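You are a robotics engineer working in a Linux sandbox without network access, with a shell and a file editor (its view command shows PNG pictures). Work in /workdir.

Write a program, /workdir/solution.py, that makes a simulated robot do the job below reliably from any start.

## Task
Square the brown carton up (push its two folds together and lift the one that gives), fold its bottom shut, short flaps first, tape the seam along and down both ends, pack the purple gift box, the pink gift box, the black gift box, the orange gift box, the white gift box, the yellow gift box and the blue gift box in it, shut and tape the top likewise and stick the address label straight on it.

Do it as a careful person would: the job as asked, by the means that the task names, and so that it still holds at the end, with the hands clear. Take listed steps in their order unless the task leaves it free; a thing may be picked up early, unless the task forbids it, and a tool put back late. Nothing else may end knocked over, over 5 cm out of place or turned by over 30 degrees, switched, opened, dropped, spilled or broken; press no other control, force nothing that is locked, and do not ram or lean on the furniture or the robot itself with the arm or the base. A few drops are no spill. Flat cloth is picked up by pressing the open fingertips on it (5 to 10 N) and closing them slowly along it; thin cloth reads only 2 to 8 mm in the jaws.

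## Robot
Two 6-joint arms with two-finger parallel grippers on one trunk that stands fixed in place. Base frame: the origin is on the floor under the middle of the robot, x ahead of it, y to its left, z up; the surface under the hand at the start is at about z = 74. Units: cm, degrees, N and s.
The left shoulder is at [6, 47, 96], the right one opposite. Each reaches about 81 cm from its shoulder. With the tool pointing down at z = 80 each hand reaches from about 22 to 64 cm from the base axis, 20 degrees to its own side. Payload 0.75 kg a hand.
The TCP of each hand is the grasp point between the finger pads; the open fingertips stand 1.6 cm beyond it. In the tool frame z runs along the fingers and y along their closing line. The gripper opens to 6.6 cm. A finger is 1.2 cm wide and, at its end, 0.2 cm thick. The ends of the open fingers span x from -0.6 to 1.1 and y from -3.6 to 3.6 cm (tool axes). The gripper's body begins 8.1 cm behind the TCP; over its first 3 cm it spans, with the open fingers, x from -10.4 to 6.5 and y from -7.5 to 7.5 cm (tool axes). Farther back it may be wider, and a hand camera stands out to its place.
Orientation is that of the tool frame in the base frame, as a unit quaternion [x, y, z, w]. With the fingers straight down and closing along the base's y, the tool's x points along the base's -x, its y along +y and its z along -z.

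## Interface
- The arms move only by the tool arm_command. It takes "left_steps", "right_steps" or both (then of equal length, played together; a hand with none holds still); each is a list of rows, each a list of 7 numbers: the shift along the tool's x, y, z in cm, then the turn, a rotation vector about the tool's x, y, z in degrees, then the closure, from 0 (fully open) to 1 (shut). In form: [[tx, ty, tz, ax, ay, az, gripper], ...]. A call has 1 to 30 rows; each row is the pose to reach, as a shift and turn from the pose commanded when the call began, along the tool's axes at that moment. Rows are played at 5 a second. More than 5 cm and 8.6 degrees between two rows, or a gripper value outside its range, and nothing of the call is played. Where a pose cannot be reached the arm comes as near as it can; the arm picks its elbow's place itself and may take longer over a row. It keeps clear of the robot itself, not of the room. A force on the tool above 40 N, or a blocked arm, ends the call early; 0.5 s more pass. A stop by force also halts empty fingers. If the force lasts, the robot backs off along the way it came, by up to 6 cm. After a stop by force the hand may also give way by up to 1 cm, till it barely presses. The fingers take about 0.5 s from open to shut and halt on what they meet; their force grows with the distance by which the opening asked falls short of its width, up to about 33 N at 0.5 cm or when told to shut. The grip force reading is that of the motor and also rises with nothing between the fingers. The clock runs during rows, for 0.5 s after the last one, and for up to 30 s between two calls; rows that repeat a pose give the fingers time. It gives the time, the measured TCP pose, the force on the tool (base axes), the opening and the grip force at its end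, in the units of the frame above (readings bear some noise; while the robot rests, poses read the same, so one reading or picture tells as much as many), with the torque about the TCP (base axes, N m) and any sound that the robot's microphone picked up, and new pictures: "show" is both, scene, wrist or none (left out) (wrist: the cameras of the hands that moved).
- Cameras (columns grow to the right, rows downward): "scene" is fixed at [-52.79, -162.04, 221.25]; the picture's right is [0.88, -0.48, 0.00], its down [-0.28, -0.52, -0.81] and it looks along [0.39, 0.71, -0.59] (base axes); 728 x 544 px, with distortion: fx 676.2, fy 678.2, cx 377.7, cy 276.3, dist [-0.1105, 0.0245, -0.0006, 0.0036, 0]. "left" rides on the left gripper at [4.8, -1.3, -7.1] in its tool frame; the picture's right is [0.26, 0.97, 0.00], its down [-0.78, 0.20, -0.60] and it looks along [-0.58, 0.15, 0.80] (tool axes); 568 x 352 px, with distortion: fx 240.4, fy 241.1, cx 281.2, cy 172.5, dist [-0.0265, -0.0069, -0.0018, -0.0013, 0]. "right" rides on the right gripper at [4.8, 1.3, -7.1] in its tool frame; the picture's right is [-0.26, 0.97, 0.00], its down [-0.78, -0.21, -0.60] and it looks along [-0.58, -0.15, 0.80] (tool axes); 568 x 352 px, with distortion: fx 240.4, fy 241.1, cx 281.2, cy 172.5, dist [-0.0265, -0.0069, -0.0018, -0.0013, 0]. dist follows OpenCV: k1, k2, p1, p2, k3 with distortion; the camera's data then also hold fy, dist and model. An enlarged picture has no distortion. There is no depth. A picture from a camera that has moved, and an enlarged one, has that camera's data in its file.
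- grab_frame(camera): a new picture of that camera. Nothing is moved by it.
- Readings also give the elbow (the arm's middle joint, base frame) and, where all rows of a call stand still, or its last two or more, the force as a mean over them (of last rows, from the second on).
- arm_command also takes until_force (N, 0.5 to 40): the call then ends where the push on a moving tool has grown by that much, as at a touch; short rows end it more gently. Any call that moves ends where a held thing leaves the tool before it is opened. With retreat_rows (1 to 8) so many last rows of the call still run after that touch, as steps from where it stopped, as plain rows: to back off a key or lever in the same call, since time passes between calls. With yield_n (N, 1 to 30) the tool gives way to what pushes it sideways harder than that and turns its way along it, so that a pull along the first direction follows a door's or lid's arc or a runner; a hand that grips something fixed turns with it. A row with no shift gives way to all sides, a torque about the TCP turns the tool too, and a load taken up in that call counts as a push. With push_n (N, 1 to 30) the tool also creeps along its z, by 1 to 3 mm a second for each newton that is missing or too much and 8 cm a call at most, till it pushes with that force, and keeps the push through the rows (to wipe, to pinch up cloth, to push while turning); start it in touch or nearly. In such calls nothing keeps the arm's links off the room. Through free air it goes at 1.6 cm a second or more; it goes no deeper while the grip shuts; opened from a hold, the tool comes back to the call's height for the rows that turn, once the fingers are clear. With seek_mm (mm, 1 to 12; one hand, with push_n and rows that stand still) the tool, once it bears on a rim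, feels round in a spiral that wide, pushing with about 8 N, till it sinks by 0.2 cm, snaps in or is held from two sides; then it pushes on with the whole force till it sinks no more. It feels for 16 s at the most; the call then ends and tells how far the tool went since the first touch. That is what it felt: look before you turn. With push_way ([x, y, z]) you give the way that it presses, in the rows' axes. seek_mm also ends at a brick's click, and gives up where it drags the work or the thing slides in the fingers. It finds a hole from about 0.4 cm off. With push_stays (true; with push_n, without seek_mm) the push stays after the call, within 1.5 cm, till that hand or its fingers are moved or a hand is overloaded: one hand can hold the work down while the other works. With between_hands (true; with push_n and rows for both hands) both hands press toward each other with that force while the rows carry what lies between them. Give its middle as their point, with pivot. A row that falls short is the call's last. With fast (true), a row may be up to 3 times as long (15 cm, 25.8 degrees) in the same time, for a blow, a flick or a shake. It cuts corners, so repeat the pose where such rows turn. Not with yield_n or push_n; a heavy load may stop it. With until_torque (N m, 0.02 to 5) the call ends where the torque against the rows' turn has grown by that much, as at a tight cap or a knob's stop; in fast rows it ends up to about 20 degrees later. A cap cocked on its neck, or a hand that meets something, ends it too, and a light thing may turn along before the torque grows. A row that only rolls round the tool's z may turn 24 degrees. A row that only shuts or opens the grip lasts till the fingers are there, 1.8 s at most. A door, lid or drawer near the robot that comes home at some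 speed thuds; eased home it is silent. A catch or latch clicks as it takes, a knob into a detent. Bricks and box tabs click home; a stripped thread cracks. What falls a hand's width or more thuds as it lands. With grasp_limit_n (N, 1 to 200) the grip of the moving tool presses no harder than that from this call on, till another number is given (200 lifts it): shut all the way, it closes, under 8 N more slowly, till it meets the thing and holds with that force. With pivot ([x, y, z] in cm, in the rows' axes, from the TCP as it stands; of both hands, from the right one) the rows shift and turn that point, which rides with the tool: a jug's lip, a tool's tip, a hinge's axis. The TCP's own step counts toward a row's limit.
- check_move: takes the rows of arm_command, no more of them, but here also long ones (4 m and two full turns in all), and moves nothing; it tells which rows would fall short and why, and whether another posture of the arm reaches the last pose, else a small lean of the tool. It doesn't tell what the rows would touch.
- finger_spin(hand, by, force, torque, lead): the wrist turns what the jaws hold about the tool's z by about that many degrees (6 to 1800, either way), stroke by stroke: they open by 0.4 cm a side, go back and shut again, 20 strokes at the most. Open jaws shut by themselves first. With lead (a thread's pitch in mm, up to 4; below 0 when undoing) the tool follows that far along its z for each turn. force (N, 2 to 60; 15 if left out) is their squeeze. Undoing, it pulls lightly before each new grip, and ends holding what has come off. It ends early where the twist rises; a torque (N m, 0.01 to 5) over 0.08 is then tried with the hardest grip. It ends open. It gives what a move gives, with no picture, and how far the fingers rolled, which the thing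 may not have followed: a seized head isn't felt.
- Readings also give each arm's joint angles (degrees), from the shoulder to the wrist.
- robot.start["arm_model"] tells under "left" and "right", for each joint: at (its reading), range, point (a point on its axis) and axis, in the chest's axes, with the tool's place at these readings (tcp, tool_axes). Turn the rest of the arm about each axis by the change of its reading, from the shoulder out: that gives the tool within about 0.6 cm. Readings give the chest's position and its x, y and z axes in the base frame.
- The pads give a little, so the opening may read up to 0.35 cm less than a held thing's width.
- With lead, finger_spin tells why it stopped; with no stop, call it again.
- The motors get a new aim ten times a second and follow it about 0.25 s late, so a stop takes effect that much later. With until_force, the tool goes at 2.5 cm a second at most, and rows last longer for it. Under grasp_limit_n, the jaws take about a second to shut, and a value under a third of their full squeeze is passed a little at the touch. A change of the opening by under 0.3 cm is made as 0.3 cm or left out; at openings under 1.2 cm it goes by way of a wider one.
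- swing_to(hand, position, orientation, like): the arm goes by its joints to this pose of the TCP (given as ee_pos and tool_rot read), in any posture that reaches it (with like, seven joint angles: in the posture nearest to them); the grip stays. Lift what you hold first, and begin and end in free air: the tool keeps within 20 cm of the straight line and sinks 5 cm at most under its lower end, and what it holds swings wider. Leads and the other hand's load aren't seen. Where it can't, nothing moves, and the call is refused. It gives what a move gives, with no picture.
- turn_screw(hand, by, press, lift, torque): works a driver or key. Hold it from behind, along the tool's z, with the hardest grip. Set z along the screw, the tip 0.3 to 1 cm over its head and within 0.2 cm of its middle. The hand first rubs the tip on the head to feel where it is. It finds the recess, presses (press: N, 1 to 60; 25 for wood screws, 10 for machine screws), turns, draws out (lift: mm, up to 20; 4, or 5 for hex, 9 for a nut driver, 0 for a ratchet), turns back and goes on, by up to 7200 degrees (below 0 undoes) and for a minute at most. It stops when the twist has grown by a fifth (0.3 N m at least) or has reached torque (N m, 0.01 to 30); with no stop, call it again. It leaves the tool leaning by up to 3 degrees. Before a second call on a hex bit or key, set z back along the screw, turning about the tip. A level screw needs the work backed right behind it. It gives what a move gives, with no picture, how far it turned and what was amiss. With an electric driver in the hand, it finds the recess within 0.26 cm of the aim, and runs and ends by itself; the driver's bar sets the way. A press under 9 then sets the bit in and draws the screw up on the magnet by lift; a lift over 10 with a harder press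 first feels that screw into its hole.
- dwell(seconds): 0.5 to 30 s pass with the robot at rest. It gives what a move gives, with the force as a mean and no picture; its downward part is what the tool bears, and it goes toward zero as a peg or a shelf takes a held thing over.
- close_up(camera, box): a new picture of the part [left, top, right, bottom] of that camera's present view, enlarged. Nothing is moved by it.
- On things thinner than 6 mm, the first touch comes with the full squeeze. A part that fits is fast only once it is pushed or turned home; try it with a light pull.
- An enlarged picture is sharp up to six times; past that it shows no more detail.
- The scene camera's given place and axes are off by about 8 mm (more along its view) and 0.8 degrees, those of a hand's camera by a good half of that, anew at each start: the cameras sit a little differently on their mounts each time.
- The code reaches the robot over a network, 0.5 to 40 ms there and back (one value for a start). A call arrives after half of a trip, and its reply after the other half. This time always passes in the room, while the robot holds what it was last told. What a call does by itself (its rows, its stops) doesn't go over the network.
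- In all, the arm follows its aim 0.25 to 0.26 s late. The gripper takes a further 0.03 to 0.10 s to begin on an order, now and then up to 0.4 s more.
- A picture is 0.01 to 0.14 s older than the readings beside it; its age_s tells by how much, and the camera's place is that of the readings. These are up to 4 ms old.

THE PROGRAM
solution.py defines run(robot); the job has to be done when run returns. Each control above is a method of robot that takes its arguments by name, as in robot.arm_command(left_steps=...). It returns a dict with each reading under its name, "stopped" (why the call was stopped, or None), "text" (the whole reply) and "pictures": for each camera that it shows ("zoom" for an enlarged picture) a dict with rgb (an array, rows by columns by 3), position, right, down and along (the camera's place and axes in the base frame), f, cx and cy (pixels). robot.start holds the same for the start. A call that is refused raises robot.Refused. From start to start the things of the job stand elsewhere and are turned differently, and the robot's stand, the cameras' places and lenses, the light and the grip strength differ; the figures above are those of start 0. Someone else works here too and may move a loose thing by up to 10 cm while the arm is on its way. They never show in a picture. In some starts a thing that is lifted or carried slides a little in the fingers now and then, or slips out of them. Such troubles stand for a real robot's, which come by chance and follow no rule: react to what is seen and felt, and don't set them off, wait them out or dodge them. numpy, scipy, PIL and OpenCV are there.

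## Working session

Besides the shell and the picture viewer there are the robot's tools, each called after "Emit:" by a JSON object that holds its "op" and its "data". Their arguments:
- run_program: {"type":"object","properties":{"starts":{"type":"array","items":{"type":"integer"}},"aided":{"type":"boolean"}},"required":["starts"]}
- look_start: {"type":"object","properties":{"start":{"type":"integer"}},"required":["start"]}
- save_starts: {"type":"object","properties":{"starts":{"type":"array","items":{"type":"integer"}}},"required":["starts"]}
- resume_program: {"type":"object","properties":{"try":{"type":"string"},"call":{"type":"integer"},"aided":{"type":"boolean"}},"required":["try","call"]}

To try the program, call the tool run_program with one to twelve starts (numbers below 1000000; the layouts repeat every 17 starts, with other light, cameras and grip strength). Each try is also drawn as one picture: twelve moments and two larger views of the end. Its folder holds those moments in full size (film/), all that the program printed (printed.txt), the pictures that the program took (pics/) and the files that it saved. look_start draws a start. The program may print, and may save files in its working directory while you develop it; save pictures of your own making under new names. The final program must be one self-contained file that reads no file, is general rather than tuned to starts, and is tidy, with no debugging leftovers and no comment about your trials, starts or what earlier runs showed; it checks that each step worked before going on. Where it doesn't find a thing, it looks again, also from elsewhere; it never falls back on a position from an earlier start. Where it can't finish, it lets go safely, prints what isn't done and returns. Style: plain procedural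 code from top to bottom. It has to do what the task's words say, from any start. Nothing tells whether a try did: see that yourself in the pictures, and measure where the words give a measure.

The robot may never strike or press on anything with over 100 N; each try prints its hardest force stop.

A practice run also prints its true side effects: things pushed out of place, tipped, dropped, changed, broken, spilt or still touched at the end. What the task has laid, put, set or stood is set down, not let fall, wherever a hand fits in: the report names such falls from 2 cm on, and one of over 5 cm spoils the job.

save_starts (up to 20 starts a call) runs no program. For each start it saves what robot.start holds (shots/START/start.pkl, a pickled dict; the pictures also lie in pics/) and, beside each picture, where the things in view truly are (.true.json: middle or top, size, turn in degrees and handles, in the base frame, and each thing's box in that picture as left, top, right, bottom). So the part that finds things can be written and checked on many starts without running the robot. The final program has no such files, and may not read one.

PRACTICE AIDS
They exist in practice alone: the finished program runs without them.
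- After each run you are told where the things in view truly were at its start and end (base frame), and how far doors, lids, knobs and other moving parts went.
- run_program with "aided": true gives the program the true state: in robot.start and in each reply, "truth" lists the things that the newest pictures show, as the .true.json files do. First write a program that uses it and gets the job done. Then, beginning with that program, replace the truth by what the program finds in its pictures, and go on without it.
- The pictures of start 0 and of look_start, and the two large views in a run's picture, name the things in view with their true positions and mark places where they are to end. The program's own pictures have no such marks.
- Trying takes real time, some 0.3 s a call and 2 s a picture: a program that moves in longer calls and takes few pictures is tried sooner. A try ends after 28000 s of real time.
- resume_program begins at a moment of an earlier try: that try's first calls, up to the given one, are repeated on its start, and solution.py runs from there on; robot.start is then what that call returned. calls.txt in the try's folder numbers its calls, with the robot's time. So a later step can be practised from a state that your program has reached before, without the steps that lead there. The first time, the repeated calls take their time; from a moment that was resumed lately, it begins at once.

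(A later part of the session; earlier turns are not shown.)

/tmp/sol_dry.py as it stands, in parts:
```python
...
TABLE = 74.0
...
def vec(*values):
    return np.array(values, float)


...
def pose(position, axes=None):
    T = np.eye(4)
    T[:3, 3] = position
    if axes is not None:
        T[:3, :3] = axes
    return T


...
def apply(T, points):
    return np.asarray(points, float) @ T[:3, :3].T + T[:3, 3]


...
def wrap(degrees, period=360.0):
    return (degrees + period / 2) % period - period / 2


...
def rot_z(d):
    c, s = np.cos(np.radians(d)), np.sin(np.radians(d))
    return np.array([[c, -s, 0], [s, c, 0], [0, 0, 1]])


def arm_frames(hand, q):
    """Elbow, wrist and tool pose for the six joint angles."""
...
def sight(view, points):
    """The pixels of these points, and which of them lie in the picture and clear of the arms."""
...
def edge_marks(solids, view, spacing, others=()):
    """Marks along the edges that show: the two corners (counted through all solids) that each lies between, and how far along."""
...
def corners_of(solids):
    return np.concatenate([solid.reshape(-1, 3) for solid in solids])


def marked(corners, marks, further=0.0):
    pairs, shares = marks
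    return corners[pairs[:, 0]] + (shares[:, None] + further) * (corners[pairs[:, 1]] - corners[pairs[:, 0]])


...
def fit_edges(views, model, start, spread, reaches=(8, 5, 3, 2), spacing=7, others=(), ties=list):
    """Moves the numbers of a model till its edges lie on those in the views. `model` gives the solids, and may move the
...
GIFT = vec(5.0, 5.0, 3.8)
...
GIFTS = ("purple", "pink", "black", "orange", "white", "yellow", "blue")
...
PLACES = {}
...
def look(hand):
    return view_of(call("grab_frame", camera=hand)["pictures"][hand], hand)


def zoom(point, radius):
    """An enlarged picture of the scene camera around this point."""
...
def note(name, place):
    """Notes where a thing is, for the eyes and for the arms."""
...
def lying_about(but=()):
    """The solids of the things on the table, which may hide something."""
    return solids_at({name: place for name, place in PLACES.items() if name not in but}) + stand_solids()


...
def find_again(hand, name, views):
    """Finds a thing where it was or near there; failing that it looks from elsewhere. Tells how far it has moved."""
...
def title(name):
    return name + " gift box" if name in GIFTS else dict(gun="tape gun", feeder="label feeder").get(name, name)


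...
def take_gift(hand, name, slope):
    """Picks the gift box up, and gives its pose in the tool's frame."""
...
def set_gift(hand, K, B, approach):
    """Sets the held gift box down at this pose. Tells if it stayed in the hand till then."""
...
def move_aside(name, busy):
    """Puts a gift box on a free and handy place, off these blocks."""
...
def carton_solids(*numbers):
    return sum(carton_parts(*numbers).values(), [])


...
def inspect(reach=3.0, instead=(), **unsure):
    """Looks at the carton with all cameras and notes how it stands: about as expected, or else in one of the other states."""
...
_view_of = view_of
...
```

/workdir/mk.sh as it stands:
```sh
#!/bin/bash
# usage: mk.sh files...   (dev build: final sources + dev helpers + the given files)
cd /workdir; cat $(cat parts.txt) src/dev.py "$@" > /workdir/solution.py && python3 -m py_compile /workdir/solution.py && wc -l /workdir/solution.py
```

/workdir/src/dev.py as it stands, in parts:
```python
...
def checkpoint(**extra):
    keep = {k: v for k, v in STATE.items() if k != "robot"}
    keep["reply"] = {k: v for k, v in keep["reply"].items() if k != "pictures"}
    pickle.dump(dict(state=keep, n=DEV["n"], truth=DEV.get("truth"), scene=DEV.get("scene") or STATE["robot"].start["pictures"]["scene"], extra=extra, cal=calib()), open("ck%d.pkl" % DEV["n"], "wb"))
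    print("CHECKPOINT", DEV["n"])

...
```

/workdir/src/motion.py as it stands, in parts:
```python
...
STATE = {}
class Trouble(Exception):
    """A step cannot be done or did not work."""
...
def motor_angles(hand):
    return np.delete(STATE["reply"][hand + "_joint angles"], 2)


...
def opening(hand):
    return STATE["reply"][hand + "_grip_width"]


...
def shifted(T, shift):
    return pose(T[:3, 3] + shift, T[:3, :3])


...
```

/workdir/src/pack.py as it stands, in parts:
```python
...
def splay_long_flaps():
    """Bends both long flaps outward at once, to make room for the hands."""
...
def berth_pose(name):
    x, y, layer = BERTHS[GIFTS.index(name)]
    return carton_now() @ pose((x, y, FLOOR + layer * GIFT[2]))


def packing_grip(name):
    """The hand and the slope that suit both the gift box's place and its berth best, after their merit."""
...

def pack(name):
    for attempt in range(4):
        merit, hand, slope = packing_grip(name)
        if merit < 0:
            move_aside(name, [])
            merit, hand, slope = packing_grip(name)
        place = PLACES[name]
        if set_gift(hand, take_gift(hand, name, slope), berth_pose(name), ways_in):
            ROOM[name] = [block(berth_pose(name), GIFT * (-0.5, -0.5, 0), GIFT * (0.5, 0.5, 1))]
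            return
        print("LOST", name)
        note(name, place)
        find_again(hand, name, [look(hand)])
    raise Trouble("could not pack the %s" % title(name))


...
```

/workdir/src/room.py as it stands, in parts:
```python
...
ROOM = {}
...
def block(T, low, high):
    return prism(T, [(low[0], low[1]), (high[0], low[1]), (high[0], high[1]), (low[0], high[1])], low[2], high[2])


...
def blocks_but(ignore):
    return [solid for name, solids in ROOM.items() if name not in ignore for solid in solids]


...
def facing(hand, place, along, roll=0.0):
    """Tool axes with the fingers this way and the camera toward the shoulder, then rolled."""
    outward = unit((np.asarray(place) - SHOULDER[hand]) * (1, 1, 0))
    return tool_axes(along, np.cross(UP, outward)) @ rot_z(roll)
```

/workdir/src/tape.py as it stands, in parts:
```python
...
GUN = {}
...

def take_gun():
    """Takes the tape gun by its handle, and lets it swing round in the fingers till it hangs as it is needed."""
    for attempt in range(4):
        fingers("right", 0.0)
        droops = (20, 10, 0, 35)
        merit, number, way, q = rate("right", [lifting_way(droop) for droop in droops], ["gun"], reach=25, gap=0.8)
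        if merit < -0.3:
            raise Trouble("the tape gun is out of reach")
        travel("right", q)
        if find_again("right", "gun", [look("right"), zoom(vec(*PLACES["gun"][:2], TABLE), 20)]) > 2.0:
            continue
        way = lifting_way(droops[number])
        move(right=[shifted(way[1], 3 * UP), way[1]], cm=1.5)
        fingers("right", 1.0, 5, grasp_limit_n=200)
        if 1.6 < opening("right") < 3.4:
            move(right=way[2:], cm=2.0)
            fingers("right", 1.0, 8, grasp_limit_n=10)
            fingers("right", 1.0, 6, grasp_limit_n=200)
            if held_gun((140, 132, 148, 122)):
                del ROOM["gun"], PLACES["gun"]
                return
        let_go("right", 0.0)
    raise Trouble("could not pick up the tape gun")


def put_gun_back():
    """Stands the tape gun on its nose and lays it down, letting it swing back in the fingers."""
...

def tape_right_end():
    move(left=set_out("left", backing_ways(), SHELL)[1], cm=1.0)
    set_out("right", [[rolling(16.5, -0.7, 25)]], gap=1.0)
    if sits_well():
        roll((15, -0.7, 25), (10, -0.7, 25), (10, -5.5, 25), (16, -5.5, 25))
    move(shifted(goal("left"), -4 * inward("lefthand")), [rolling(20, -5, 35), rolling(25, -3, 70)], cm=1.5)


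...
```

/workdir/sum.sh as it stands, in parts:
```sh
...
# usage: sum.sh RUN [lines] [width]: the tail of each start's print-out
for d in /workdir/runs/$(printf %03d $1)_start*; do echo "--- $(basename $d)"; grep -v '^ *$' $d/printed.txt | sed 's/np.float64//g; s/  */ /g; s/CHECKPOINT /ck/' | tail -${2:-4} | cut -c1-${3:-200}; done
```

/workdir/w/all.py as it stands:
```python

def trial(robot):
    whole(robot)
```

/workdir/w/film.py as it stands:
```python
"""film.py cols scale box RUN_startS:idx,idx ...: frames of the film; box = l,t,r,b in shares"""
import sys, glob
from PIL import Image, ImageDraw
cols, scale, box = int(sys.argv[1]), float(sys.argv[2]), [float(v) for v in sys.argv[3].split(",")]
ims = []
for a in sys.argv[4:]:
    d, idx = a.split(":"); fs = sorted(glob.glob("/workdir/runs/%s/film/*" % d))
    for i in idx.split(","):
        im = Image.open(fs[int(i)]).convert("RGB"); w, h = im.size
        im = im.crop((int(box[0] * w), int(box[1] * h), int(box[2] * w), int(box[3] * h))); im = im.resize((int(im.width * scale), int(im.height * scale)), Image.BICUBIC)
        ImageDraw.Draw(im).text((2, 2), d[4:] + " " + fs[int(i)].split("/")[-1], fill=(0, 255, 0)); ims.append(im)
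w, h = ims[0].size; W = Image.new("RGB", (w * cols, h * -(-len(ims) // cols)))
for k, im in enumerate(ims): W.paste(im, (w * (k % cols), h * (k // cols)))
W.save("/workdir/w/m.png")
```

```bash
cd /workdir; python3 - <<'E'
p='src/tape.py'; s=open(p).read()
s=s.replace('''        if find_again("right", "gun", [look("right"), zoom(vec(*PLACES["gun"][:2], TABLE), 20)]) > 2.0:
            continue
''','''        was = PLACES["gun"]
        if find_again("right", "gun", [look("right"), zoom(vec(*was[:2], TABLE), 20)]) > 2.0:
            GUN["home"] = PLACES["gun"] if attempt == 0 and gun_at_home(was) else GUN["home"]
            continue
''')
s=s.replace('''def take_gun():''','''def gun_at_home(place):
    return np.hypot(*(place - GUN["home"])[:2]) < 3.5 and abs(wrap(place[2] - GUN["home"][2])) < 20


def take_gun():''')
s=s.replace('''        tape_right_end()
    put_gun_back()
''','''        tape_right_end()
    put_gun_back()
    for attempt in range(2):
        if not gun_at_home(PLACES["gun"]):
            take_gun()
            put_gun_back()
''')
open(p,'w').write(s)

p='src/pack.py'; s=open(p).read()
a=s.index('def pack(name):')
s=s[:a]+'''def lies_in(hand, name):
    """Notes where the gift box lies in the carton, and tells if it shows there."""
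    B = berth_pose(name)
    model = lambda x: [block(shifted(B, x[:3]) @ pose((0, 0, 0), rot_z(x[3])), GIFT * (-0.5, -0.5, 0), GIFT * (0.5, 0.5, 1))]
    numbers, _, share = fit_edges([look(hand)], model, np.zeros(4), (1, 1, 0.5, 8), (16, 10, 6, 4, 3), others=blocks_but([name]))
    print("packed", name, numbers.round(1), round(share, 2))
    ROOM[name] = model(np.zeros(4))
    return True


def pack(name):
    for attempt in range(4):
        merit, hand, slope = packing_grip(name)
        if merit < 0:
            move_aside(name, [])
            merit, hand, slope = packing_grip(name)
        place = PLACES[name]
        if set_gift(hand, take_gift(hand, name, slope), berth_pose(name), ways_in) and lies_in(hand, name):
            return
        print("LOST", name)
        note(name, place)
        find_again(hand, name, [look(hand)])
    raise Trouble("could not pack the %s" % title(name))


def pack_all():
    splay_long_flaps()
    for name in GIFTS:
        pack(name)
    for name in GIFTS:
        del ROOM[name]
    inspect()
'''
open(p,'w').write(s)
E
./mk.sh w/all.py
```

```text
2306 /workdir/solution.py
```

Emit:
{"op": "run_program", "data": {"starts": [0,1,2,3,9,11], "aided": true}}

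```text
start 0: the program ran to its end; ended at 210 s after 116 calls; force stops 0; side effects: none; picture: runs/103_start0/film.png
truly, at the start (base frame, cm): brown carton middle [34.0, 2.7, 74.2], turned -77.0 degrees; purple gift box middle [23.3, 26.1, 75.9], turned -62.0 degrees; brown carton inside top [29.6, 1.6, 82.8], turned -77.0 degrees; pink gift box middle [35.6, 21.8, 75.9], turned -55.0 degrees; black gift box middle [25.1, 36.5, 75.9], turned -173.0 degrees; orange gift box middle [33.1, 44.6, 75.9], turned 172.0 degrees; white gift box middle [57.9, -38.8, 75.9], turned 178.0 degrees; yellow gift box middle [51.6, -47.1, 75.9], turned 105.0 degrees; blue gift box middle [41.3, -46.8, 75.9], turned -99.0 degrees; address label middle [48.1, 31.1, 81.5], turned -94.0 degrees; brown carton left top flap middle [41.9, 8.1, 74.9], turned to 0.0 degrees (shut 90.0, open 0.0); label feeder middle [50.7, 30.8, 77.7], turned -94.0 degrees; brown carton left wall middle [33.2, 6.1, 74.9], turned to 2.0 degrees (shut 90.0, open 0.0); brown carton back wall middle [37.9, -13.9, 75.2], turned to 178.0 degrees (shut 90.0, open 0.0); brown carton front top flap middle [43.1, 4.8, 74.2], turned to 0.0 degrees (shut 90.0, open 0.0); brown carton back bottom flap middle [28.7, -16.0, 75.2], turned to 0.0 degrees (shut 90.0, open 0.0)
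truly, at the end (base frame, cm): brown carton middle [41.0, -10.4, 74.2], turned -83.0 degrees; purple gift box middle [23.3, 26.1, 75.9], turned -62.0 degrees; pink gift box middle [45.6, 48.2, 75.9], turned -88.0 degrees; black gift box middle [25.1, 36.5, 75.9], turned -173.0 degrees; orange gift box middle [33.1, 44.6, 75.9], turned 172.0 degrees; white gift box middle [57.9, -38.8, 75.9], turned 178.0 degrees; yellow gift box middle [51.6, -47.1, 75.9], turned 105.0 degrees; blue gift box middle [41.3, -46.8, 75.9], turned -99.0 degrees; address label middle [48.1, 31.1, 81.5], turned -94.0 degrees; brown carton back wall middle [41.3, -13.1, 91.3], turned to 99.3 degrees (shut 90.0, open 0.0); brown carton back bottom flap middle [32.0, -14.3, 91.3], turned to 0.3 degrees (shut 90.0, open 0.0); brown carton back top flap middle [50.6, -11.9, 91.4], turned to -0.4 degrees (shut 90.0, open 0.0); brown carton right wall middle [42.7, -23.9, 82.7], turned to 80.7 degrees (shut 90.0, open 0.0); brown carton right bottom flap middle [33.8, -25.0, 82.7], turned to 0.0 degrees (shut 90.0, open 0.0); brown carton right top flap middle [51.6, -22.8, 82.7], turned to -1.0 degrees (shut 90.0, open 0.0); brown carton left wall middle [39.6, 0.3, 82.8], turned to 80.7 degrees (shut 90.0, open 0.0)
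truly, parts that move: brown carton left top flap turns from 90 (shut) to 0 (open) degrees: 0 at the start, 0 to 5.2 on the way, 1.4 at the end; brown carton left wall turns from 90 (shut) to 0 (open) degrees: 2 at the start, 2 to 135 on the way, 80.7 at the end; brown carton back wall turns from 90 (shut) to 0 (open) degrees: 178 at the start, 45 to 178 on the way, 99.3 at the end; brown carton front top flap turns from 90 (shut) to 0 (open) degrees: 0 at the start, 0 to 0 on the way, 0 at the end; brown carton back bottom flap turns from 90 (shut) to 0 (open) degrees: 0 at the start, 0 to 0.3 on the way, 0.3 at the end; brown carton right bottom flap turns from 90 (shut) to 0 (open) degrees: -0 at the start, -0 to -0 on the way, 0 at the end; brown carton back top flap turns from 90 (shut) to 0 (open) degrees: 0 at the start, -2.3 to 0 on the way, -0.4 at the end; brown carton left bottom flap turns from 90 (shut) to 0 (open) degrees: 0 at the start, 0 to 0.7 on the way, 0.7 at the end

start 1: the program ran to its end; ended at 951 s after 572 calls; force stops 0; side effects: none; picture: runs/103_start1/film.png
truly, at the start (base frame, cm): purple gift box middle [39.5, 37.2, 75.9], turned 177.0 degrees; pink gift box middle [30.2, 45.6, 75.9], turned 7.0 degrees; black gift box middle [40.0, 18.0, 75.9], turned -179.0 degrees; orange gift box middle [39.1, 26.9, 75.9], turned -58.0 degrees; white gift box middle [36.0, -53.7, 75.9], turned 112.0 degrees; yellow gift box middle [46.6, -52.8, 75.9], turned 26.0 degrees; blue gift box middle [65.2, -34.3, 75.9], turned 8.0 degrees; address label middle [58.0, 26.2, 81.5], turned -123.0 degrees; brown carton back wall middle [41.1, -17.0, 75.2], turned to 178.0 degrees (shut 90.0, open 0.0); brown carton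 back bottom flap middle [31.7, -17.3, 75.2], turned to 0.0 degrees (shut 90.0, open 0.0); brown carton right wall middle [41.2, -20.5, 74.5], turned to 2.0 degrees (shut 90.0, open 0.0); brown carton right bottom flap middle [32.3, -20.8, 74.5], turned to -0.0 degrees (shut 90.0, open 0.0); brown carton back top flap middle [50.5, -16.7, 75.2], turned to 0.0 degrees (shut 90.0, open 0.0); brown carton right top flap middle [50.2, -20.2, 74.5], turned to -0.0 degrees (shut 90.0, open 0.0); red tape gun middle [41.3, -39.7, 76.9], turned 7.0 degrees; brown carton front bottom flap middle [31.2, -0.3, 74.2], turned to 0.0 degrees (shut 90.0, open 0.0)
truly, at the end (base frame, cm): brown carton middle [43.4, 3.7, 79.2], turned -49.0 degrees; address label middle [41.2, 1.7, 84.5], turned -138.0 degrees; brown carton left top flap middle [32.0, 3.9, 83.9], turned to 89.9 degrees (shut 90.0, open 0.0); brown carton back top flap middle [33.9, -5.3, 84.3], turned to 90.2 degrees (shut 90.0, open 0.0); brown carton front top flap middle [40.1, 0.9, 84.3], turned to 90.1 degrees (shut 90.0, open 0.0); brown carton left wall middle [29.1, 7.0, 79.2], turned to 87.7 degrees (shut 90.0, open 0.0); brown carton back wall middle [30.7, -8.1, 79.3], turned to 92.3 degrees (shut 90.0, open 0.0); brown carton right top flap middle [42.1, -8.3, 83.1], turned to 101.2 degrees (shut 90.0, open 0.0); brown carton back bottom flap middle [33.9, -5.3, 74.2], turned to 90.0 degrees (shut 90.0, open 0.0); brown carton right wall middle [45.0, -11.4, 79.2], turned to 87.7 degrees (shut 90.0, open 0.0); red tape gun middle [41.6, -39.6, 76.9], turned 8.0 degrees; label feeder middle [60.2, 24.7, 77.7], turned -123.0 degrees
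truly, parts that move: brown carton back wall turns from 90 (shut) to 0 (open) degrees: 178 at the start, 45 to 178 on the way, 92.3 at the end; brown carton back bottom flap turns from 90 (shut) to 0 (open) degrees: 0 at the start, -4.9 to 90.5 on the way, 90 at the end; brown carton right wall turns from 90 (shut) to 0 (open) degrees: 2 at the start, 2 to 135 on the way, 87.7 at the end; brown carton right bottom flap turns from 90 (shut) to 0 (open) degrees: -0 at the start, -0 to 163.3 on the way, 89.7 at the end; brown carton back top flap turns from 90 (shut) to 0 (open) degrees: 0 at the start, -79.7 to 90.6 on the way, 90.2 at the end; brown carton right top flap turns from 90 (shut) to 0 (open) degrees: -0 at the start, -0.4 to 166.5 on the way, 101.2 at the end; brown carton front bottom flap turns from 90 (shut) to 0 (open) degrees: 0 at the start, -1.5 to 90.5 on the way, 90 at the end; brown carton left wall turns from 90 (shut) to 0 (open) degrees: 2 at the start, 2 to 135 on the way, 87.7 at the end

start 2: the program ran to its end; ended at 769 s after 460 calls; force stops 3, the hardest at 59 N; side effects: order carton right top is still touched; order carton left top is still touched; order carton back top is still touched; order carton front top is still touched; picture: runs/103_start2/film.png
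truly, at the start (base frame, cm): brown carton middle [35.0, 10.5, 74.2], turned -87.0 degrees; purple gift box middle [31.8, 29.1, 75.9], turned -179.0 degrees; brown carton inside top [30.6, 10.3, 82.8], turned -87.0 degrees; pink gift box middle [31.4, 37.3, 75.9], turned -99.0 degrees; black gift box middle [55.4, 19.6, 75.9], turned -118.0 degrees; orange gift box middle [27.0, 49.0, 75.9], turned -161.0 degrees; white gift box middle [31.1, -44.7, 75.9], turned 70.0 degrees; yellow gift box middle [57.7, -18.4, 75.9], turned -91.0 degrees; blue gift box middle [53.0, -41.2, 75.9], turned -175.0 degrees; address label middle [44.8, 34.6, 81.5], turned -102.0 degrees; label feeder middle [47.4, 34.0, 77.7], turned -102.0 degrees; brown carton back bottom flap middle [26.5, -6.9, 75.2], turned to 0.0 degrees (shut 90.0, open 0.0); brown carton back wall middle [35.8, -6.5, 75.2], turned to 178.0 degrees (shut 90.0, open 0.0); brown carton right bottom flap middle [27.0, -10.4, 74.5], turned to -0.0 degrees (shut 90.0, open 0.0); brown carton right wall middle [36.0, -10.0, 74.5], turned to 2.0 degrees (shut 90.0, open 0.0); brown carton front bottom flap middle [25.7, 10.1, 74.2], turned to 0.0 degrees (shut 90.0, open 0.0)
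truly, at the end (base frame, cm): brown carton middle [42.0, 5.9, 79.2], turned -35.0 degrees; black gift box middle [42.2, -0.8, 76.6], turned 145.0 degrees; orange gift box middle [38.9, -6.0, 76.6], turned -124.0 degrees; white gift box middle [38.1, 3.4, 80.3], turned -30.0 degrees; yellow gift box middle [34.9, -2.7, 80.1], turned -119.0 degrees; blue gift box middle [40.8, -2.8, 80.4], turned -30.0 degrees; address label middle [44.8, 34.6, 81.5], turned -102.0 degrees; brown carton right top flap middle [43.7, -6.0, 84.7], turned to 79.4 degrees (shut 90.0, open 0.0); brown carton back top flap middle [31.3, -10.4, 88.1], turned to -30.0 degrees (shut 90.0, open 0.0); brown carton back wall middle [32.6, -8.6, 79.3], turned to 92.2 degrees (shut 90.0, open 0.0); brown carton left top flap middle [30.7, 3.4, 85.4], turned to 70.5 degrees (shut 90.0, open 0.0); brown carton right wall middle [47.3, -8.3, 79.2], turned to 87.8 degrees (shut 90.0, open 0.0); brown carton right bottom flap middle [43.7, -6.0, 74.5], turned to 89.7 degrees (shut 90.0, open 0.0); brown carton front bottom flap middle [39.6, 2.4, 74.2], turned to 90.0 degrees (shut 90.0, open 0.0); brown carton left bottom flap middle [31.0, 3.3, 74.5], turned to 89.7 degrees (shut 90.0, open 0.0); brown carton front top flap middle [44.5, 9.5, 84.6], turned to -85.5 degrees (shut 90.0, open 0.0)
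truly, parts that move: brown carton back bottom flap turns from 90 (shut) to 0 (open) degrees: 0 at the start, -3.7 to 90.5 on the way, 90 at the end; brown carton back wall turns from 90 (shut) to 0 (open) degrees: 178 at the start, 45 to 178 on the way, 92.2 at the end; brown carton right bottom flap turns from 90 (shut) to 0 (open) degrees: -0 at the start, -0 to 162.8 on the way, 89.7 at the end; brown carton right wall turns from 90 (shut) to 0 (open) degrees: 2 at the start, 2 to 135 on the way, 87.8 at the end; brown carton front bottom flap turns from 90 (shut) to 0 (open) degrees: 0 at the start, -1.5 to 90.5 on the way, 90 at the end; brown carton left bottom flap turns from 90 (shut) to 0 (open) degrees: 0 at the start, 0 to 161.9 on the way, 89.7 at the end; brown carton left wall turns from 90 (shut) to 0 (open) degrees: 2 at the start, 2 to 135 on the way, 87.8 at the end; brown carton left top flap turns from 90 (shut) to 0 (open) degrees: 0 at the start, 0 to 99.9 on the way, 70.5 at the end

start 3: the program ran to its end; ended at 653 s after 395 calls; force stops 0; side effects: white gift box was let fall 2 cm into its place; picture: runs/103_start3/film.png
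truly, at the start (base frame, cm): brown carton middle [44.7, 7.5, 74.2], turned -90.0 degrees; purple gift box middle [29.1, 28.2, 75.9], turned 43.0 degrees; brown carton inside top [40.2, 7.5, 82.8], turned -90.0 degrees; pink gift box middle [43.8, 35.4, 75.9], turned 57.0 degrees; black gift box middle [47.3, 26.9, 75.9], turned 132.0 degrees; orange gift box middle [38.2, 45.4, 75.9], turned -161.0 degrees; white gift box middle [40.8, -47.3, 75.9], turned -148.0 degrees; yellow gift box middle [50.3, -52.8, 75.9], turned 74.0 degrees; blue gift box middle [66.9, -32.2, 75.9], turned 7.0 degrees; address label middle [56.2, 31.0, 81.5], turned -90.0 degrees; label feeder middle [58.8, 31.0, 77.7], turned -90.0 degrees; brown carton back bottom flap middle [35.3, -9.5, 75.2], turned to 0.0 degrees (shut 90.0, open 0.0); brown carton right bottom flap middle [35.7, -13.0, 74.5], turned to -0.0 degrees (shut 90.0, open 0.0); brown carton left wall middle [44.7, 11.0, 74.9], turned to 2.0 degrees (shut 90.0, open 0.0); brown carton left bottom flap middle [35.7, 11.0, 74.9], turned to 0.0 degrees (shut 90.0, open 0.0); brown carton back wall middle [44.7, -9.5, 75.2], turned to 178.0 degrees (shut 90.0, open 0.0)
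truly, at the end (base frame, cm): brown carton middle [43.6, 3.6, 79.2], turned -50.0 degrees; purple gift box middle [35.8, 4.0, 76.6], turned -31.0 degrees; brown carton inside top [37.0, -2.0, 74.8], turned -50.0 degrees; pink gift box middle [31.4, -0.5, 76.6], turned -50.0 degrees; black gift box middle [40.9, -1.7, 76.5], turned 130.0 degrees; orange gift box middle [36.1, -5.7, 76.5], turned -141.0 degrees; blue gift box middle [72.3, -31.8, 75.9], turned 10.0 degrees; address label middle [56.2, 31.0, 81.5], turned -90.0 degrees; red tape gun middle [47.0, -32.1, 76.9], turned 4.0 degrees; leaflet middle [78.6, -7.0, 87.3], turned -90.0 degrees; brown carton right top flap middle [45.0, -11.6, 88.2], turned to 0.0 degrees (shut 90.0, open 0.0); brown carton right wall middle [45.0, -11.6, 79.2], turned to 87.7 degrees (shut 90.0, open 0.0); brown carton left top flap middle [29.4, 7.1, 88.2], turned to -0.0 degrees (shut 90.0, open 0.0); brown carton front top flap middle [45.9, 5.5, 87.4], turned to -43.6 degrees (shut 90.0, open 0.0); dark bearing cap middle [57.7, -62.5, 74.9], turned -87.0 degrees; brown carton right bottom flap middle [42.1, -8.4, 74.6], turned to 90.0 degrees (shut 90.0, open 0.0)
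truly, parts that move: brown carton back bottom flap turns from 90 (shut) to 0 (open) degrees: 0 at the start, -5.2 to 90.5 on the way, 90.1 at the end; brown carton right bottom flap turns from 90 (shut) to 0 (open) degrees: -0 at the start, -0 to 163.1 on the way, 90 at the end; brown carton left wall turns from 90 (shut) to 0 (open) degrees: 2 at the start, 2 to 135 on the way, 87.7 at the end; brown carton left bottom flap turns from 90 (shut) to 0 (open) degrees: 0 at the start, 0 to 162.4 on the way, 90 at the end; brown carton back wall turns from 90 (shut) to 0 (open) degrees: 178 at the start, 45 to 178 on the way, 92.3 at the end; brown carton right wall turns from 90 (shut) to 0 (open) degrees: 2 at the start, 2 to 135 on the way, 87.7 at the end; brown carton front bottom flap turns from 90 (shut) to 0 (open) degrees: 0 at the start, -1.5 to 90.5 on the way, 90.3 at the end; brown carton back top flap turns from 90 (shut) to 0 (open) degrees: 0 at the start, -81.3 to 1.6 on the way, -45.6 at the end

start 9: the program ran to its end; ended at 1000 s after 624 calls; force stops 0; side effects: none; picture: runs/103_start9/film.png
truly, at the start (base frame, cm): purple gift box middle [29.1, 25.8, 75.9], turned -6.0 degrees; brown carton inside top [27.5, 1.9, 82.8], turned -70.0 degrees; pink gift box middle [25.9, 41.0, 75.9], turned -132.0 degrees; black gift box middle [37.9, 23.2, 75.9], turned -122.0 degrees; orange gift box middle [35.4, 36.3, 75.9], turned 116.0 degrees; white gift box middle [36.6, -48.9, 75.9], turned -130.0 degrees; yellow gift box middle [48.9, -55.7, 75.9], turned 14.0 degrees; blue gift box middle [27.3, -50.7, 75.9], turned 168.0 degrees; address label middle [49.3, 25.2, 81.5], turned -53.0 degrees; brown carton back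 bottom flap middle [28.7, -15.8, 75.2], turned to 0.0 degrees (shut 90.0, open 0.0); brown carton back wall middle [37.5, -12.6, 75.2], turned to 178.0 degrees (shut 90.0, open 0.0); brown carton back top flap middle [46.3, -9.4, 75.2], turned to 0.0 degrees (shut 90.0, open 0.0); brown carton left wall middle [30.5, 6.7, 74.9], turned to 2.0 degrees (shut 90.0, open 0.0); brown carton left top flap middle [38.9, 9.8, 74.9], turned to 0.0 degrees (shut 90.0, open 0.0); brown carton front top flap middle [40.5, 6.6, 74.2], turned to 0.0 degrees (shut 90.0, open 0.0); brown carton front bottom flap middle [22.9, 0.2, 74.2], turned to 0.0 degrees (shut 90.0, open 0.0)
truly, at the end (base frame, cm): brown carton middle [43.3, 3.4, 79.2], turned -50.0 degrees; address label middle [41.5, 1.6, 84.5], turned -143.0 degrees; brown carton front top flap middle [40.0, 0.6, 84.3], turned to 90.0 degrees (shut 90.0, open 0.0); brown carton back top flap middle [33.7, -5.4, 84.3], turned to 90.1 degrees (shut 90.0, open 0.0); brown carton left top flap middle [31.9, 3.7, 83.9], turned to 89.9 degrees (shut 90.0, open 0.0); brown carton right top flap middle [41.8, -8.6, 82.9], turned to 103.2 degrees (shut 90.0, open 0.0); brown carton back wall middle [30.3, -8.2, 79.3], turned to 92.3 degrees (shut 90.0, open 0.0); brown carton left wall middle [29.0, 7.0, 79.2], turned to 87.7 degrees (shut 90.0, open 0.0); brown carton right wall middle [44.6, -11.8, 79.2], turned to 87.7 degrees (shut 90.0, open 0.0); label feeder middle [51.4, 26.8, 77.7], turned -53.0 degrees; red tape gun middle [43.3, -34.6, 76.9], turned 10.0 degrees; leaflet middle [75.6, -10.9, 87.3], turned -84.0 degrees
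truly, parts that move: brown carton back bottom flap turns from 90 (shut) to 0 (open) degrees: 0 at the start, -5.6 to 90.6 on the way, 90 at the end; brown carton back wall turns from 90 (shut) to 0 (open) degrees: 178 at the start, 45 to 178 on the way, 92.3 at the end; brown carton back top flap turns from 90 (shut) to 0 (open) degrees: 0 at the start, -79.6 to 90.6 on the way, 90.1 at the end; brown carton left wall turns from 90 (shut) to 0 (open) degrees: 2 at the start, 2 to 135 on the way, 87.7 at the end; brown carton left top flap turns from 90 (shut) to 0 (open) degrees: 0 at the start, 0 to 100.1 on the way, 89.9 at the end; brown carton front top flap turns from 90 (shut) to 0 (open) degrees: 0 at the start, -80.3 to 90.3 on the way, 90 at the end; brown carton front bottom flap turns from 90 (shut) to 0 (open) degrees: 0 at the start, -1.5 to 90.6 on the way, 90 at the end; brown carton left bottom flap turns from 90 (shut) to 0 (open) degrees: 0 at the start, 0 to 162.4 on the way, 89.7 at the end

start 11: the program ran to its end; ended at 645 s after 396 calls; force stops 0; side effects: order box was dropped, not set down; yellow gift box was let fall 10 cm into its place; picture: runs/103_start11/film.png
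truly, at the start (base frame, cm): purple gift box middle [38.9, 48.1, 75.9], turned -180.0 degrees; brown carton inside top [30.8, 10.0, 82.8], turned -68.0 degrees; pink gift box middle [26.5, 36.0, 75.9], turned -167.0 degrees; black gift box middle [54.3, 16.5, 75.9], turned 94.0 degrees; orange gift box middle [37.5, 36.9, 75.9], turned -27.0 degrees; white gift box middle [36.2, -45.2, 75.9], turned -84.0 degrees; yellow gift box middle [72.6, -36.1, 75.9], turned 73.0 degrees; blue gift box middle [65.0, -26.1, 75.9], turned -179.0 degrees; address label middle [50.6, 34.7, 81.5], turned -83.0 degrees; brown carton left top flap middle [42.1, 18.2, 74.9], turned to 0.0 degrees (shut 90.0, open 0.0); brown carton back bottom flap middle [32.5, -7.6, 75.2], turned to 0.0 degrees (shut 90.0, open 0.0); brown carton left wall middle [33.7, 14.9, 74.9], turned to 2.0 degrees (shut 90.0, open 0.0); label feeder middle [53.2, 35.0, 77.7], turned -83.0 degrees; brown carton right bottom flap middle [34.2, -10.8, 74.5], turned to -0.0 degrees (shut 90.0, open 0.0); brown carton front top flap middle [43.7, 15.1, 74.2], turned to 0.0 degrees (shut 90.0, open 0.0); brown carton back wall middle [41.2, -4.2, 75.2], turned to 178.0 degrees (shut 90.0, open 0.0)
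truly, at the end (base frame, cm): brown carton middle [42.6, 3.1, 79.2], turned -50.0 degrees; purple gift box middle [35.7, 3.4, 76.6], turned 130.0 degrees; brown carton inside top [35.9, -2.4, 74.8], turned -50.0 degrees; pink gift box middle [30.4, -1.1, 76.6], turned 131.0 degrees; black gift box middle [40.0, -2.0, 76.6], turned -138.0 degrees; orange gift box middle [35.3, -6.0, 76.6], turned -50.0 degrees; white gift box middle [35.1, 3.4, 80.4], turned -140.0 degrees; yellow gift box middle [69.3, -18.6, 76.5], turned 168.0 degrees; blue gift box middle [65.0, -26.1, 75.9], turned -179.0 degrees; address label middle [50.6, 34.7, 81.5], turned -83.0 degrees; red tape gun middle [41.0, -31.3, 76.9], turned 8.0 degrees; brown carton right top flap middle [44.0, -12.0, 88.2], turned to 0.1 degrees (shut 90.0, open 0.0); brown carton left top flap middle [28.3, 6.6, 88.2], turned to -0.0 degrees (shut 90.0, open 0.0); brown carton front top flap middle [44.9, 5.1, 87.4], turned to -44.1 degrees (shut 90.0, open 0.0); brown carton right wall middle [44.0, -12.0, 79.2], turned to 87.7 degrees (shut 90.0, open 0.0); dark bearing cap middle [52.7, -57.5, 74.9], turned -87.0 degrees
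truly, parts that move: brown carton left top flap turns from 90 (shut) to 0 (open) degrees: 0 at the start, 0 to 0 on the way, -0 at the end; brown carton back bottom flap turns from 90 (shut) to 0 (open) degrees: 0 at the start, -5.9 to 90.5 on the way, 90.3 at the end; brown carton left wall turns from 90 (shut) to 0 (open) degrees: 2 at the start, 2 to 135 on the way, 87.7 at the end; brown carton right bottom flap turns from 90 (shut) to 0 (open) degrees: -0 at the start, -0 to 163.6 on the way, 91.2 at the end; brown carton front top flap turns from 90 (shut) to 0 (open) degrees: 0 at the start, -79.6 to 0.8 on the way, -44.1 at the end; brown carton back wall turns from 90 (shut) to 0 (open) degrees: 178 at the start, 45 to 178 on the way, 92.3 at the end; brown carton right wall turns from 90 (shut) to 0 (open) degrees: 2 at the start, 2 to 135 on the way, 87.7 at the end; brown carton front bottom flap turns from 90 (shut) to 0 (open) degrees: 0 at the start, -0.5 to 90.5 on the way, 90.3 at the end
```

```bash
cd /workdir; for s in 0 2 3 11; do echo "--- $s"; grep -v '^ *$' runs/103_start$s/printed.txt | sed 's/np.float64//g; s/  */ /g; s/CHECKPOINT /ck/' | tail -13 | cut -c1-230; done; for s in 1 9; do echo "--- $s";  grep -E "packed|label|lies|stopped|TROUBLE|DONE|LOST" runs/103_start$s/printed.txt | sed 's/  */ /g' | tr '\n' ';'; done
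```

```text
--- 0
ck42
 vs truth: fee 0.3 -0.1 -0; pur 0.2 -0.2 1; pin 0.3 -0.3 0; bla 0.2 -0.2 -1; ora 0.3 -0.2 -0; whi 0.0 -0.4 -1; yel 0.0 -0.4 -0; blu 0.1 -0.3 -0
== 0 lay_ready t=123 ck76
stopped: stopped in row 14 (right hand): the force on the tool changed by as much as was asked; the commanded pose now lies on the row's line, as far along as the tool got
inspect [ 33.9 4.9 -89.2 43.4 0. -4. -2.1 2.5] [(0.19), (0.25), (0.26), (0.21)]
inspect [ 41.2 -12.2 -82.2 3.8 2.1 2.3 -0.6 1.2] [(0.31), (0.31), (0.23), (0.19)]
inspect [ 41.2 -11.5 -82.4 5.8 2. 1.9 1. 2.1] [(0.4), (0.27), (0.23), (0.14)]
TROUBLE 115 the carton is not as it should be ['whole', 'square', 'inspect']
ck115
--- 2
packed black [-0.8 0.3 -0. 0.3] 0.55
packed orange [-1. 0.9 0.1 0.4] 0.75
packed white [-0.1 -0.6 -0. 0.3] 0.89
packed yellow [ 1. -1. -0.1 1. ] 1.0
packed blue [ 0.2 -0.2 -0. 4.4] 0.7
inspect [ 35. -1.7 -51. -2.7 -45.1 -44.4 0.1 -2.4] [(0.72)]
== 8 pack_all t=679 ck426
stopped: stopped in row 24 (left hand): the force on the tool passed its limit at 45 N (the readings are from after the stop); the commanded pose is now the measured one
== 9 fold_top_flaps t=762 ck453
456 swing_to stopped stopped (right hand): the force on the tool passed its limit at 59 N (the readings are from after the stop); the commanded pose is now the measured one
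stopped: stopped (right hand): the force on the tool passed its limit at 59 N (the readings are from after the stop); the commanded pose is now the measured one
TROUBLE 458 the right arm met something on its way ['whole', 'tape_shut', 'tape_seam', 'take_gun', 'travel']
ck458
--- 3
inspect [ 41.2 -3.2 -89.3 -1.4 -0.6 -1.2 0.8 -1.9] [(0.7), (0.17)]
== 6 tip_over t=398 ck247
inspect [ 37.1 -2.8 -50.2 -2.5 1.5 -0.4 -1. -0.8] [(0.75), (0.2)]
== 7 stand_up t=424 ck262
inspect [ 37.2 -2.7 -50.7 -2.6 -43.2 -39.7 -0.8 -0.7] [(0.69)]
packed purple [0. 0. 0. 0.] 0.0
packed pink [0. 0. 0. 0.] 0.0
packed black [-0.5 0.4 -0.1 0.7] 0.92
packed orange [-0.3 0.4 -0.1 -0.7] 0.94
packed white [-0. -0. 0. -0.8] 1.0
packed yellow [-0.1 0.1 0.1 0.3] 0.98
TROUBLE 393 the right hand cannot get there ['whole', 'pack_all', 'pack', 'take_gift', 'set_out', 'choose']
ck393
--- 11
== 7 stand_up t=423 ck250
inspect [ 36.6 -2.9 -50.3 -2.4 -46.1 -43.4 -0.9 -1.1] [(0.79)]
packed purple [0. 0. 0. 0.] 0.0
packed pink [0. 0. 0. 0.] 0.0
packed black [-0.5 0.4 -0.1 3.8] 0.74
packed orange [-0.4 0.3 0.2 -0.5] 0.77
packed white [-0.5 -0.3 0.2 0.1] 0.98
stopped: stopped in row 4 (right hand): the held thing left the tool; the commanded pose is now the measured one
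383 swing_to stopped stopped (right hand): the held thing left the tool; the commanded pose is now the measured one
stopped: stopped (right hand): the held thing left the tool; the commanded pose is now the measured one
LOST yellow
TROUBLE 394 the left hand cannot get there ['whole', 'pack_all', 'pack', 'find_again', 'look_around', 'peek', 'set_out', 'choose']
ck394
--- 1
stopped: stopped in row 8 (left hand): the force on the tool changed by as much as was asked; the commanded pose now lies on the row's line, as far along as the tool got;stopped: stopped in row 14 (right hand): the force on the tool changed by as much as was asked; the commanded pose now lies on the row's line, as far along as the tool got;packed purple [0. 0. 0. 0.] 0.0;packed pink [0. 0. 0. 0.] 0.0;packed black [-0.6 0.5 -0.1 2.4] 0.86;packed orange [-0.7 0.5 0.2 -0.3] 0.76;packed white [-0.4 -0.2 0. -0.5] 0.96;packed yellow [-0.1 -0. 0.2 -0.5] 0.84;packed blue [-0.5 -0.4 0.1 -1.1] 0.85;label [-0.2 0.1 -0.6 -1.5 13. ] 0.6;lies [ 0.4 -2.1 1.1 5.5] 0.45;== 11 stick_label t=951 CHECKPOINT 568;ALL DONE;--- 9
stopped: stopped in row 8 (left hand): the force on the tool changed by as much as was asked; the commanded pose now lies on the row's line, as far along as the tool got;stopped: stopped in row 14 (right hand): the force on the tool changed by as much as was asked; the commanded pose now lies on the row's line, as far along as the tool got;packed purple [0. 0. 0. 0.] 0.0;packed pink [0. 0. 0. 0.] 0.0;packed black [-0.5 0.8 -0.1 5.2] 0.64;packed orange [-0.4 0.5 -0. -6.3] 0.6;packed white [-0.3 -0.2 -0.1 -0.2] 0.95;packed yellow [ 0.1 0.3 -0.1 -0.1] 0.93;packed blue [-0.3 -0.1 -0.1 -1.7] 0.85;label [ 0.2 -0. -1.7 7.4 2.1] 0.65;lies [ 0.2 0.3 -1.7 -0. ] 0.24;lies [ 0.1 0.3 -0.9 1.2] 0.21;TROUBLE 620 the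 label does not lie flat and straight ['whole', 'stick_label'];
```

```bash
cd /workdir; ls runs/103_start0/*.png | tail -14 | tr '\n' ' '; sed -n 77,104p runs/103_start0/calls.txt | awk '{printf "%s:%s:%s ", $1,$2,$4}'; ls runs/103_start0/film; python3 w/film.py 3 1.3 230,130,500,340 103_start0:6,7,8,9,10,11
```

```text
runs/103_start0/r046.png runs/103_start0/r075.png runs/103_start0/r104.png runs/103_start0/r109.png runs/103_start0/r114.png runs/103_start0/s116.png runs/103_start0/z004.png runs/103_start0/z005.png runs/103_start0/z006.png runs/103_start0/z047.png runs/103_start0/z076.png runs/103_start0/z105.png runs/103_start0/z110.png runs/103_start0/z115.png 77:125.7:arm_command 78:127.2:arm_command 79:129.7:swing_to 80:131.1:swing_to 81:132.2:arm_command 82:134.3:arm_command 83:137.9:arm_command 84:138.7:swing_to 85:139.4:swing_to 86:140.3:arm_command 87:142.2:arm_command 88:142.9:arm_command 89:143.7:arm_command 90:144.4:arm_command 91:146.5:arm_command 92:150.0:arm_command 93:151.0:arm_command 94:151.9:arm_command 95:152.8:arm_command 96:153.7:arm_command 97:154.6:arm_command 98:170.1:dwell 99:173.7:arm_command 100:175.4:arm_command 101:177.6:swing_to 102:177.6:grab_frame 103:179.4:swing_to 104:179.4:grab_frame 00_0s.png
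01_10s.png
02_22s.png
03_34s.png
04_56s.png
05_94s.png
06_112s.png
07_127s.png
08_142s.png
09_170s.png
10_197s.png
11_210s.pngTraceback (most recent call last):
  File "/workdir/w/film.py", line 10, in <module>
    im = im.crop((int(box[0] * w), int(box[1] * h), int(box[2] * w), int(box[3] * h))); im = im.resize((int(im.width * scale), int(im.height * scale)), Image.BICUBIC)
    return self._new(self._crop(self.im, box))
                     ~~~~~~~~~~^^^^^^^^^^^^^^
    _decompression_bomb_check(absolute_values)
    ~~~~~~~~~~~~~~~~~~~~~~~~~^^^^^^^^^^^^^^^^^
    raise DecompressionBombError(msg)
PIL.Image.DecompressionBombError: Image size (14515200000 pixels) exceeds limit of 178956970 pixels, could be decompression bomb DOS attack.
```

View /workdir/w/m.png

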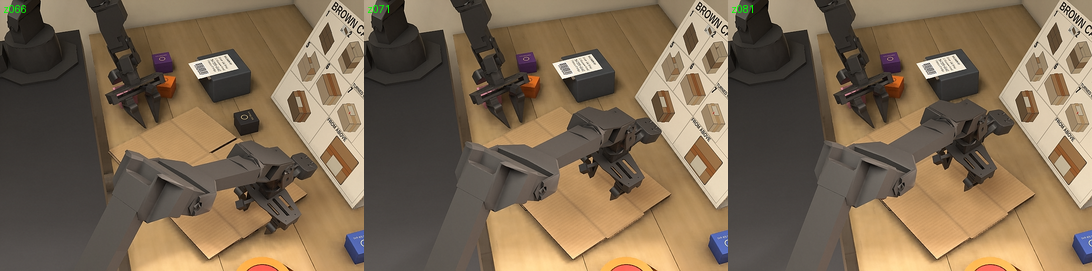

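```bash
cd /workdir; python3 w/film.py 3 0.8 0.25,0.2,0.75,0.8 103_start0:8,9,10; python3 - <<'E'
import pickle,sys,numpy as np
sys.path.insert(0,'/workdir'); import solution as S
np.set_printoptions(precision=1,suppress=True,linewidth=200)
for h,q,aim,act,sl,F,T,n,load in pickle.load(open('runs/103_start0/log.pkl','rb')):
    if 85<n<101: print(n,h,S.apply(S.arm_frames(h,act)[2],S.TIP),S.apply(S.arm_frames(h,act)[2],S.TIP)-S.apply(S.arm_frames(h,q)[2],S.TIP),np.round(F))
E
```

```text
86 right [ 46.5 -22.9  75.4] [-0.  -0.1 -0.2] [ 0. -1. -4.]
87 right [ 46.5 -20.5  75.6] [ 1.1 -2.4 -0.2] [ -4. -20.   6.]
88 right [ 46.5 -20.6  75.6] [ 1.3 -2.8 -0.2] [ -3. -20.   5.]
89 right [ 46.7 -20.5  75.6] [ 1.6 -3.1 -0.2] [ -4. -24.   8.]
90 right [ 46.9 -20.4  75.6] [ 1.8 -3.5 -0.2] [ -3. -26.   6.]
91 right [ 46.2 -16.9  85.6] [ 1.7 -2.2  0.6] [  2. -14.   4.]
92 right [41.8 -1.1 92.2] [ 0.9 -0.8 -0.3] [ -4. -10.   1.]
93 right [42.  -0.9 91.4] [ 1.1 -0.9 -0.1] [ 4. -7.  5.]
94 right [42.2 -1.  90.2] [ 1.4 -1.3 -0.3] [ 4. -9.  4.]
95 right [41.8 -0.3 89.5] [ 1.1 -0.9 -0. ] [ 3. -6.  3.]
96 right [41.9 -0.1 89.3] [ 1.2 -1.   0.8] [  1. -11.  12.]
97 right [42.1  0.  89.3] [ 1.5 -1.1  1.8] [ -2. -18.  19.]
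99 right [ 43.5  -9.9 101.3] [ 0.1  0.1 -0.2] [-0. -0. -4.]
100 left [32.4 22.2 89.7] [ 0.  -0.  -0.3] [ 0. -0. -4.]
```

View /workdir/w/m.png

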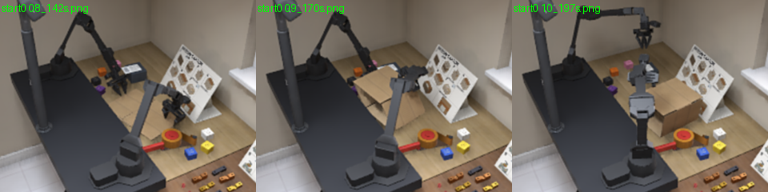

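```bash
cd /workdir; ls w/*.py | tr '\n' ' '; cat > w/ov.py <<'E'
"""ov.py RUNDIR 'model code' names... : overlay of solids on saved views -> w/m.png"""
import sys,pickle,numpy as np,cv2
sys.path.insert(0,'/workdir'); import solution as S
def load(d,name):
    p=pickle.load(open('/workdir/runs/%s/%s.pkl'%(d,name),'rb')); c=p['cal']
    S.STATE['reply']={}
    for h in S.HANDS:
        S.STATE[h]=dict(offsets=c['offsets'][h],held=c['held'][h],busy=False,load=None)
        S.STATE['reply'][h+'_joint angles']=np.insert(p['q'][h],2,0); S.STATE['reply'][h+'_grip_width']=p['w'][h]
    for dd,k in ((S.MOUNT,'mount'),(S.SHOULDER,'shoulder'),(S.PLACES,'places'),(S.ROOM,'room'),(S.CARTON,'carton'),(S.GUN,'gun')): dd.clear(); dd.update(c[k])
    v=S._view_of(p,dict(l='left',r='right').get(name[0])); v['file']=name; v['truth']=p.get('truth'); return v
def draw(v,solids,others=()):
    im=v['rgb'].copy(); c=S.corners_of(solids); m=S.edge_marks(solids,v,5,others); pts=S.marked(c,m); px,seen=S.sight(v,pts)
    for p in px[seen]: cv2.circle(im,(int(round(p[0])),int(round(p[1]))),1,(0,255,0),-1)
    cv2.putText(im,v['file'],(4,16),0,0.6,(255,255,0),2); return im
def sheet(ims,cols,h=300):
    ims=[cv2.resize(i,(int(i.shape[1]*h/i.shape[0]),h),interpolation=cv2.INTER_AREA) for i in ims]; w=max(i.shape[1] for i in ims)
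    ims=[np.pad(i,((0,0),(0,w-i.shape[1]),(0,0))) for i in ims]; ims+=[ims[0]*0]*(-len(ims)%cols)
    cv2.imwrite('/workdir/w/m.png',np.vstack([np.hstack(ims[k:k+cols]) for k in range(0,len(ims),cols)])[...,::-1])
E
cat > /tmp/a.py <<'E'
import sys; sys.path.insert(0,'/workdir/w'); from ov import *
np.set_printoptions(precision=1,suppress=True,linewidth=200)
names='l102 r104 z105 l107 r109 z110 l112 r114 z115'.split()
V=[load('103_start0',n) for n in names]
x=S.vec(41,-10.4,-83,9.3,0,0,0,0)
for v in V: print(v['file'],*[np.round(a,2) for a in S.fit_edges([v],lambda x:S.carton_solids(*x),x,(1,1,3,4,6,6,6,6),(5,3,2),others=S.lying_about())[::2]])
n,_,sh=S.fit_edges(V,lambda x:S.carton_solids(*x),x,(1,1,3,4,6,6,6,6),(7,5,3,2),others=S.lying_about()); print(n,sh)
sheet([draw(v,S.carton_solids(*n),S.lying_about()) for v in V],3,230)
E
python3 /tmp/a.py
```

```text
w/act.py w/act2.py w/act3.py w/all.py w/d1.py w/d2.py w/d3.py w/dev.py w/dry.py w/dry_patch.py w/e1.py w/e10.py w/e11.py w/e12.py w/e13.py w/e14.py w/e15.py w/e16.py w/e17.py w/e18.py w/e19.py w/e2.py w/e20.py w/e21.py w/e22.py w/e23.py w/e24.py w/e25.py w/e26.py w/e27.py w/e28.py w/e29.py w/e3.py w/e30.py w/e31.py w/e32.py w/e33.py w/e34.py w/e35.py w/e36.py w/e37.py w/e38.py w/e39.py w/e4.py w/e40.py w/e41.py w/e42.py w/e43.py w/e44.py w/e45.py w/e46.py w/e47.py w/e48.py w/e49.py w/e5.py w/e50.py w/e51.py w/e52.py w/e53.py w/e54.py w/e55.py w/e56.py w/e57.py w/e58.py w/e59.py w/e6.py w/e7.py w/e8.py w/e9.py w/film.py w/fl.py w/gun.py w/lay.py w/maps.py w/mklay.py w/mos.py w/motion_old.py w/off.py w/survey_old.py w/t1.py w/t10.py w/t11.py w/t12.py w/t13.py w/t14.py w/t15.py w/t16.py w/t2.py w/t20.py w/t21.py w/t3.py w/t4.py w/t5.py w/t50.py w/t6.py w/t7.py w/t8.py w/t9.py w/truths.py w/up.py w/v1.py w/v10.py w/v11.py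 w/v12.py w/v13.py w/v14.py w/v2.py w/v3.py w/v4.py w/v5.py w/v6.py w/v7.py w/v8.py w/v9.py w/vision_old.py l102 [ 41.  -10.4 -82.    9.2   0.   -0.1  -0.1  -0. ] 0.04
r104 [ 41.  -10.4 -82.5   9.3   0.    0.1   0.    0. ] 0.04
z105 [ 40.8 -10.6 -83.5   8.    3.5  -2.    0.   -2.4] 0.31
l107 [ 41.  -10.7 -82.7   8.5   4.2   0.1  -0.9   2.2] 0.7
r109 [ 41.2 -10.5 -82.   10.2  -0.1   0.3   0.7   0. ] 0.66
z110 [ 41.1 -10.6 -82.8   8.5   0.6  -1.1   0.   -1.7] 0.66
l112 [ 41.2 -10.7 -82.9   7.8  -0.4  -0.9   0.6   0. ] 0.75
r114 [ 41.   -9.6 -82.   12.7   0.   -0.6   0.    0. ] 0.55
z115 [ 41.  -10.6 -83.1   9.    1.4  -0.    0.   -0.5] 0.7
[ 41.1 -10.7 -82.5   8.6   1.3   0.1   1.6   0.2] 0.42950819672131146
```

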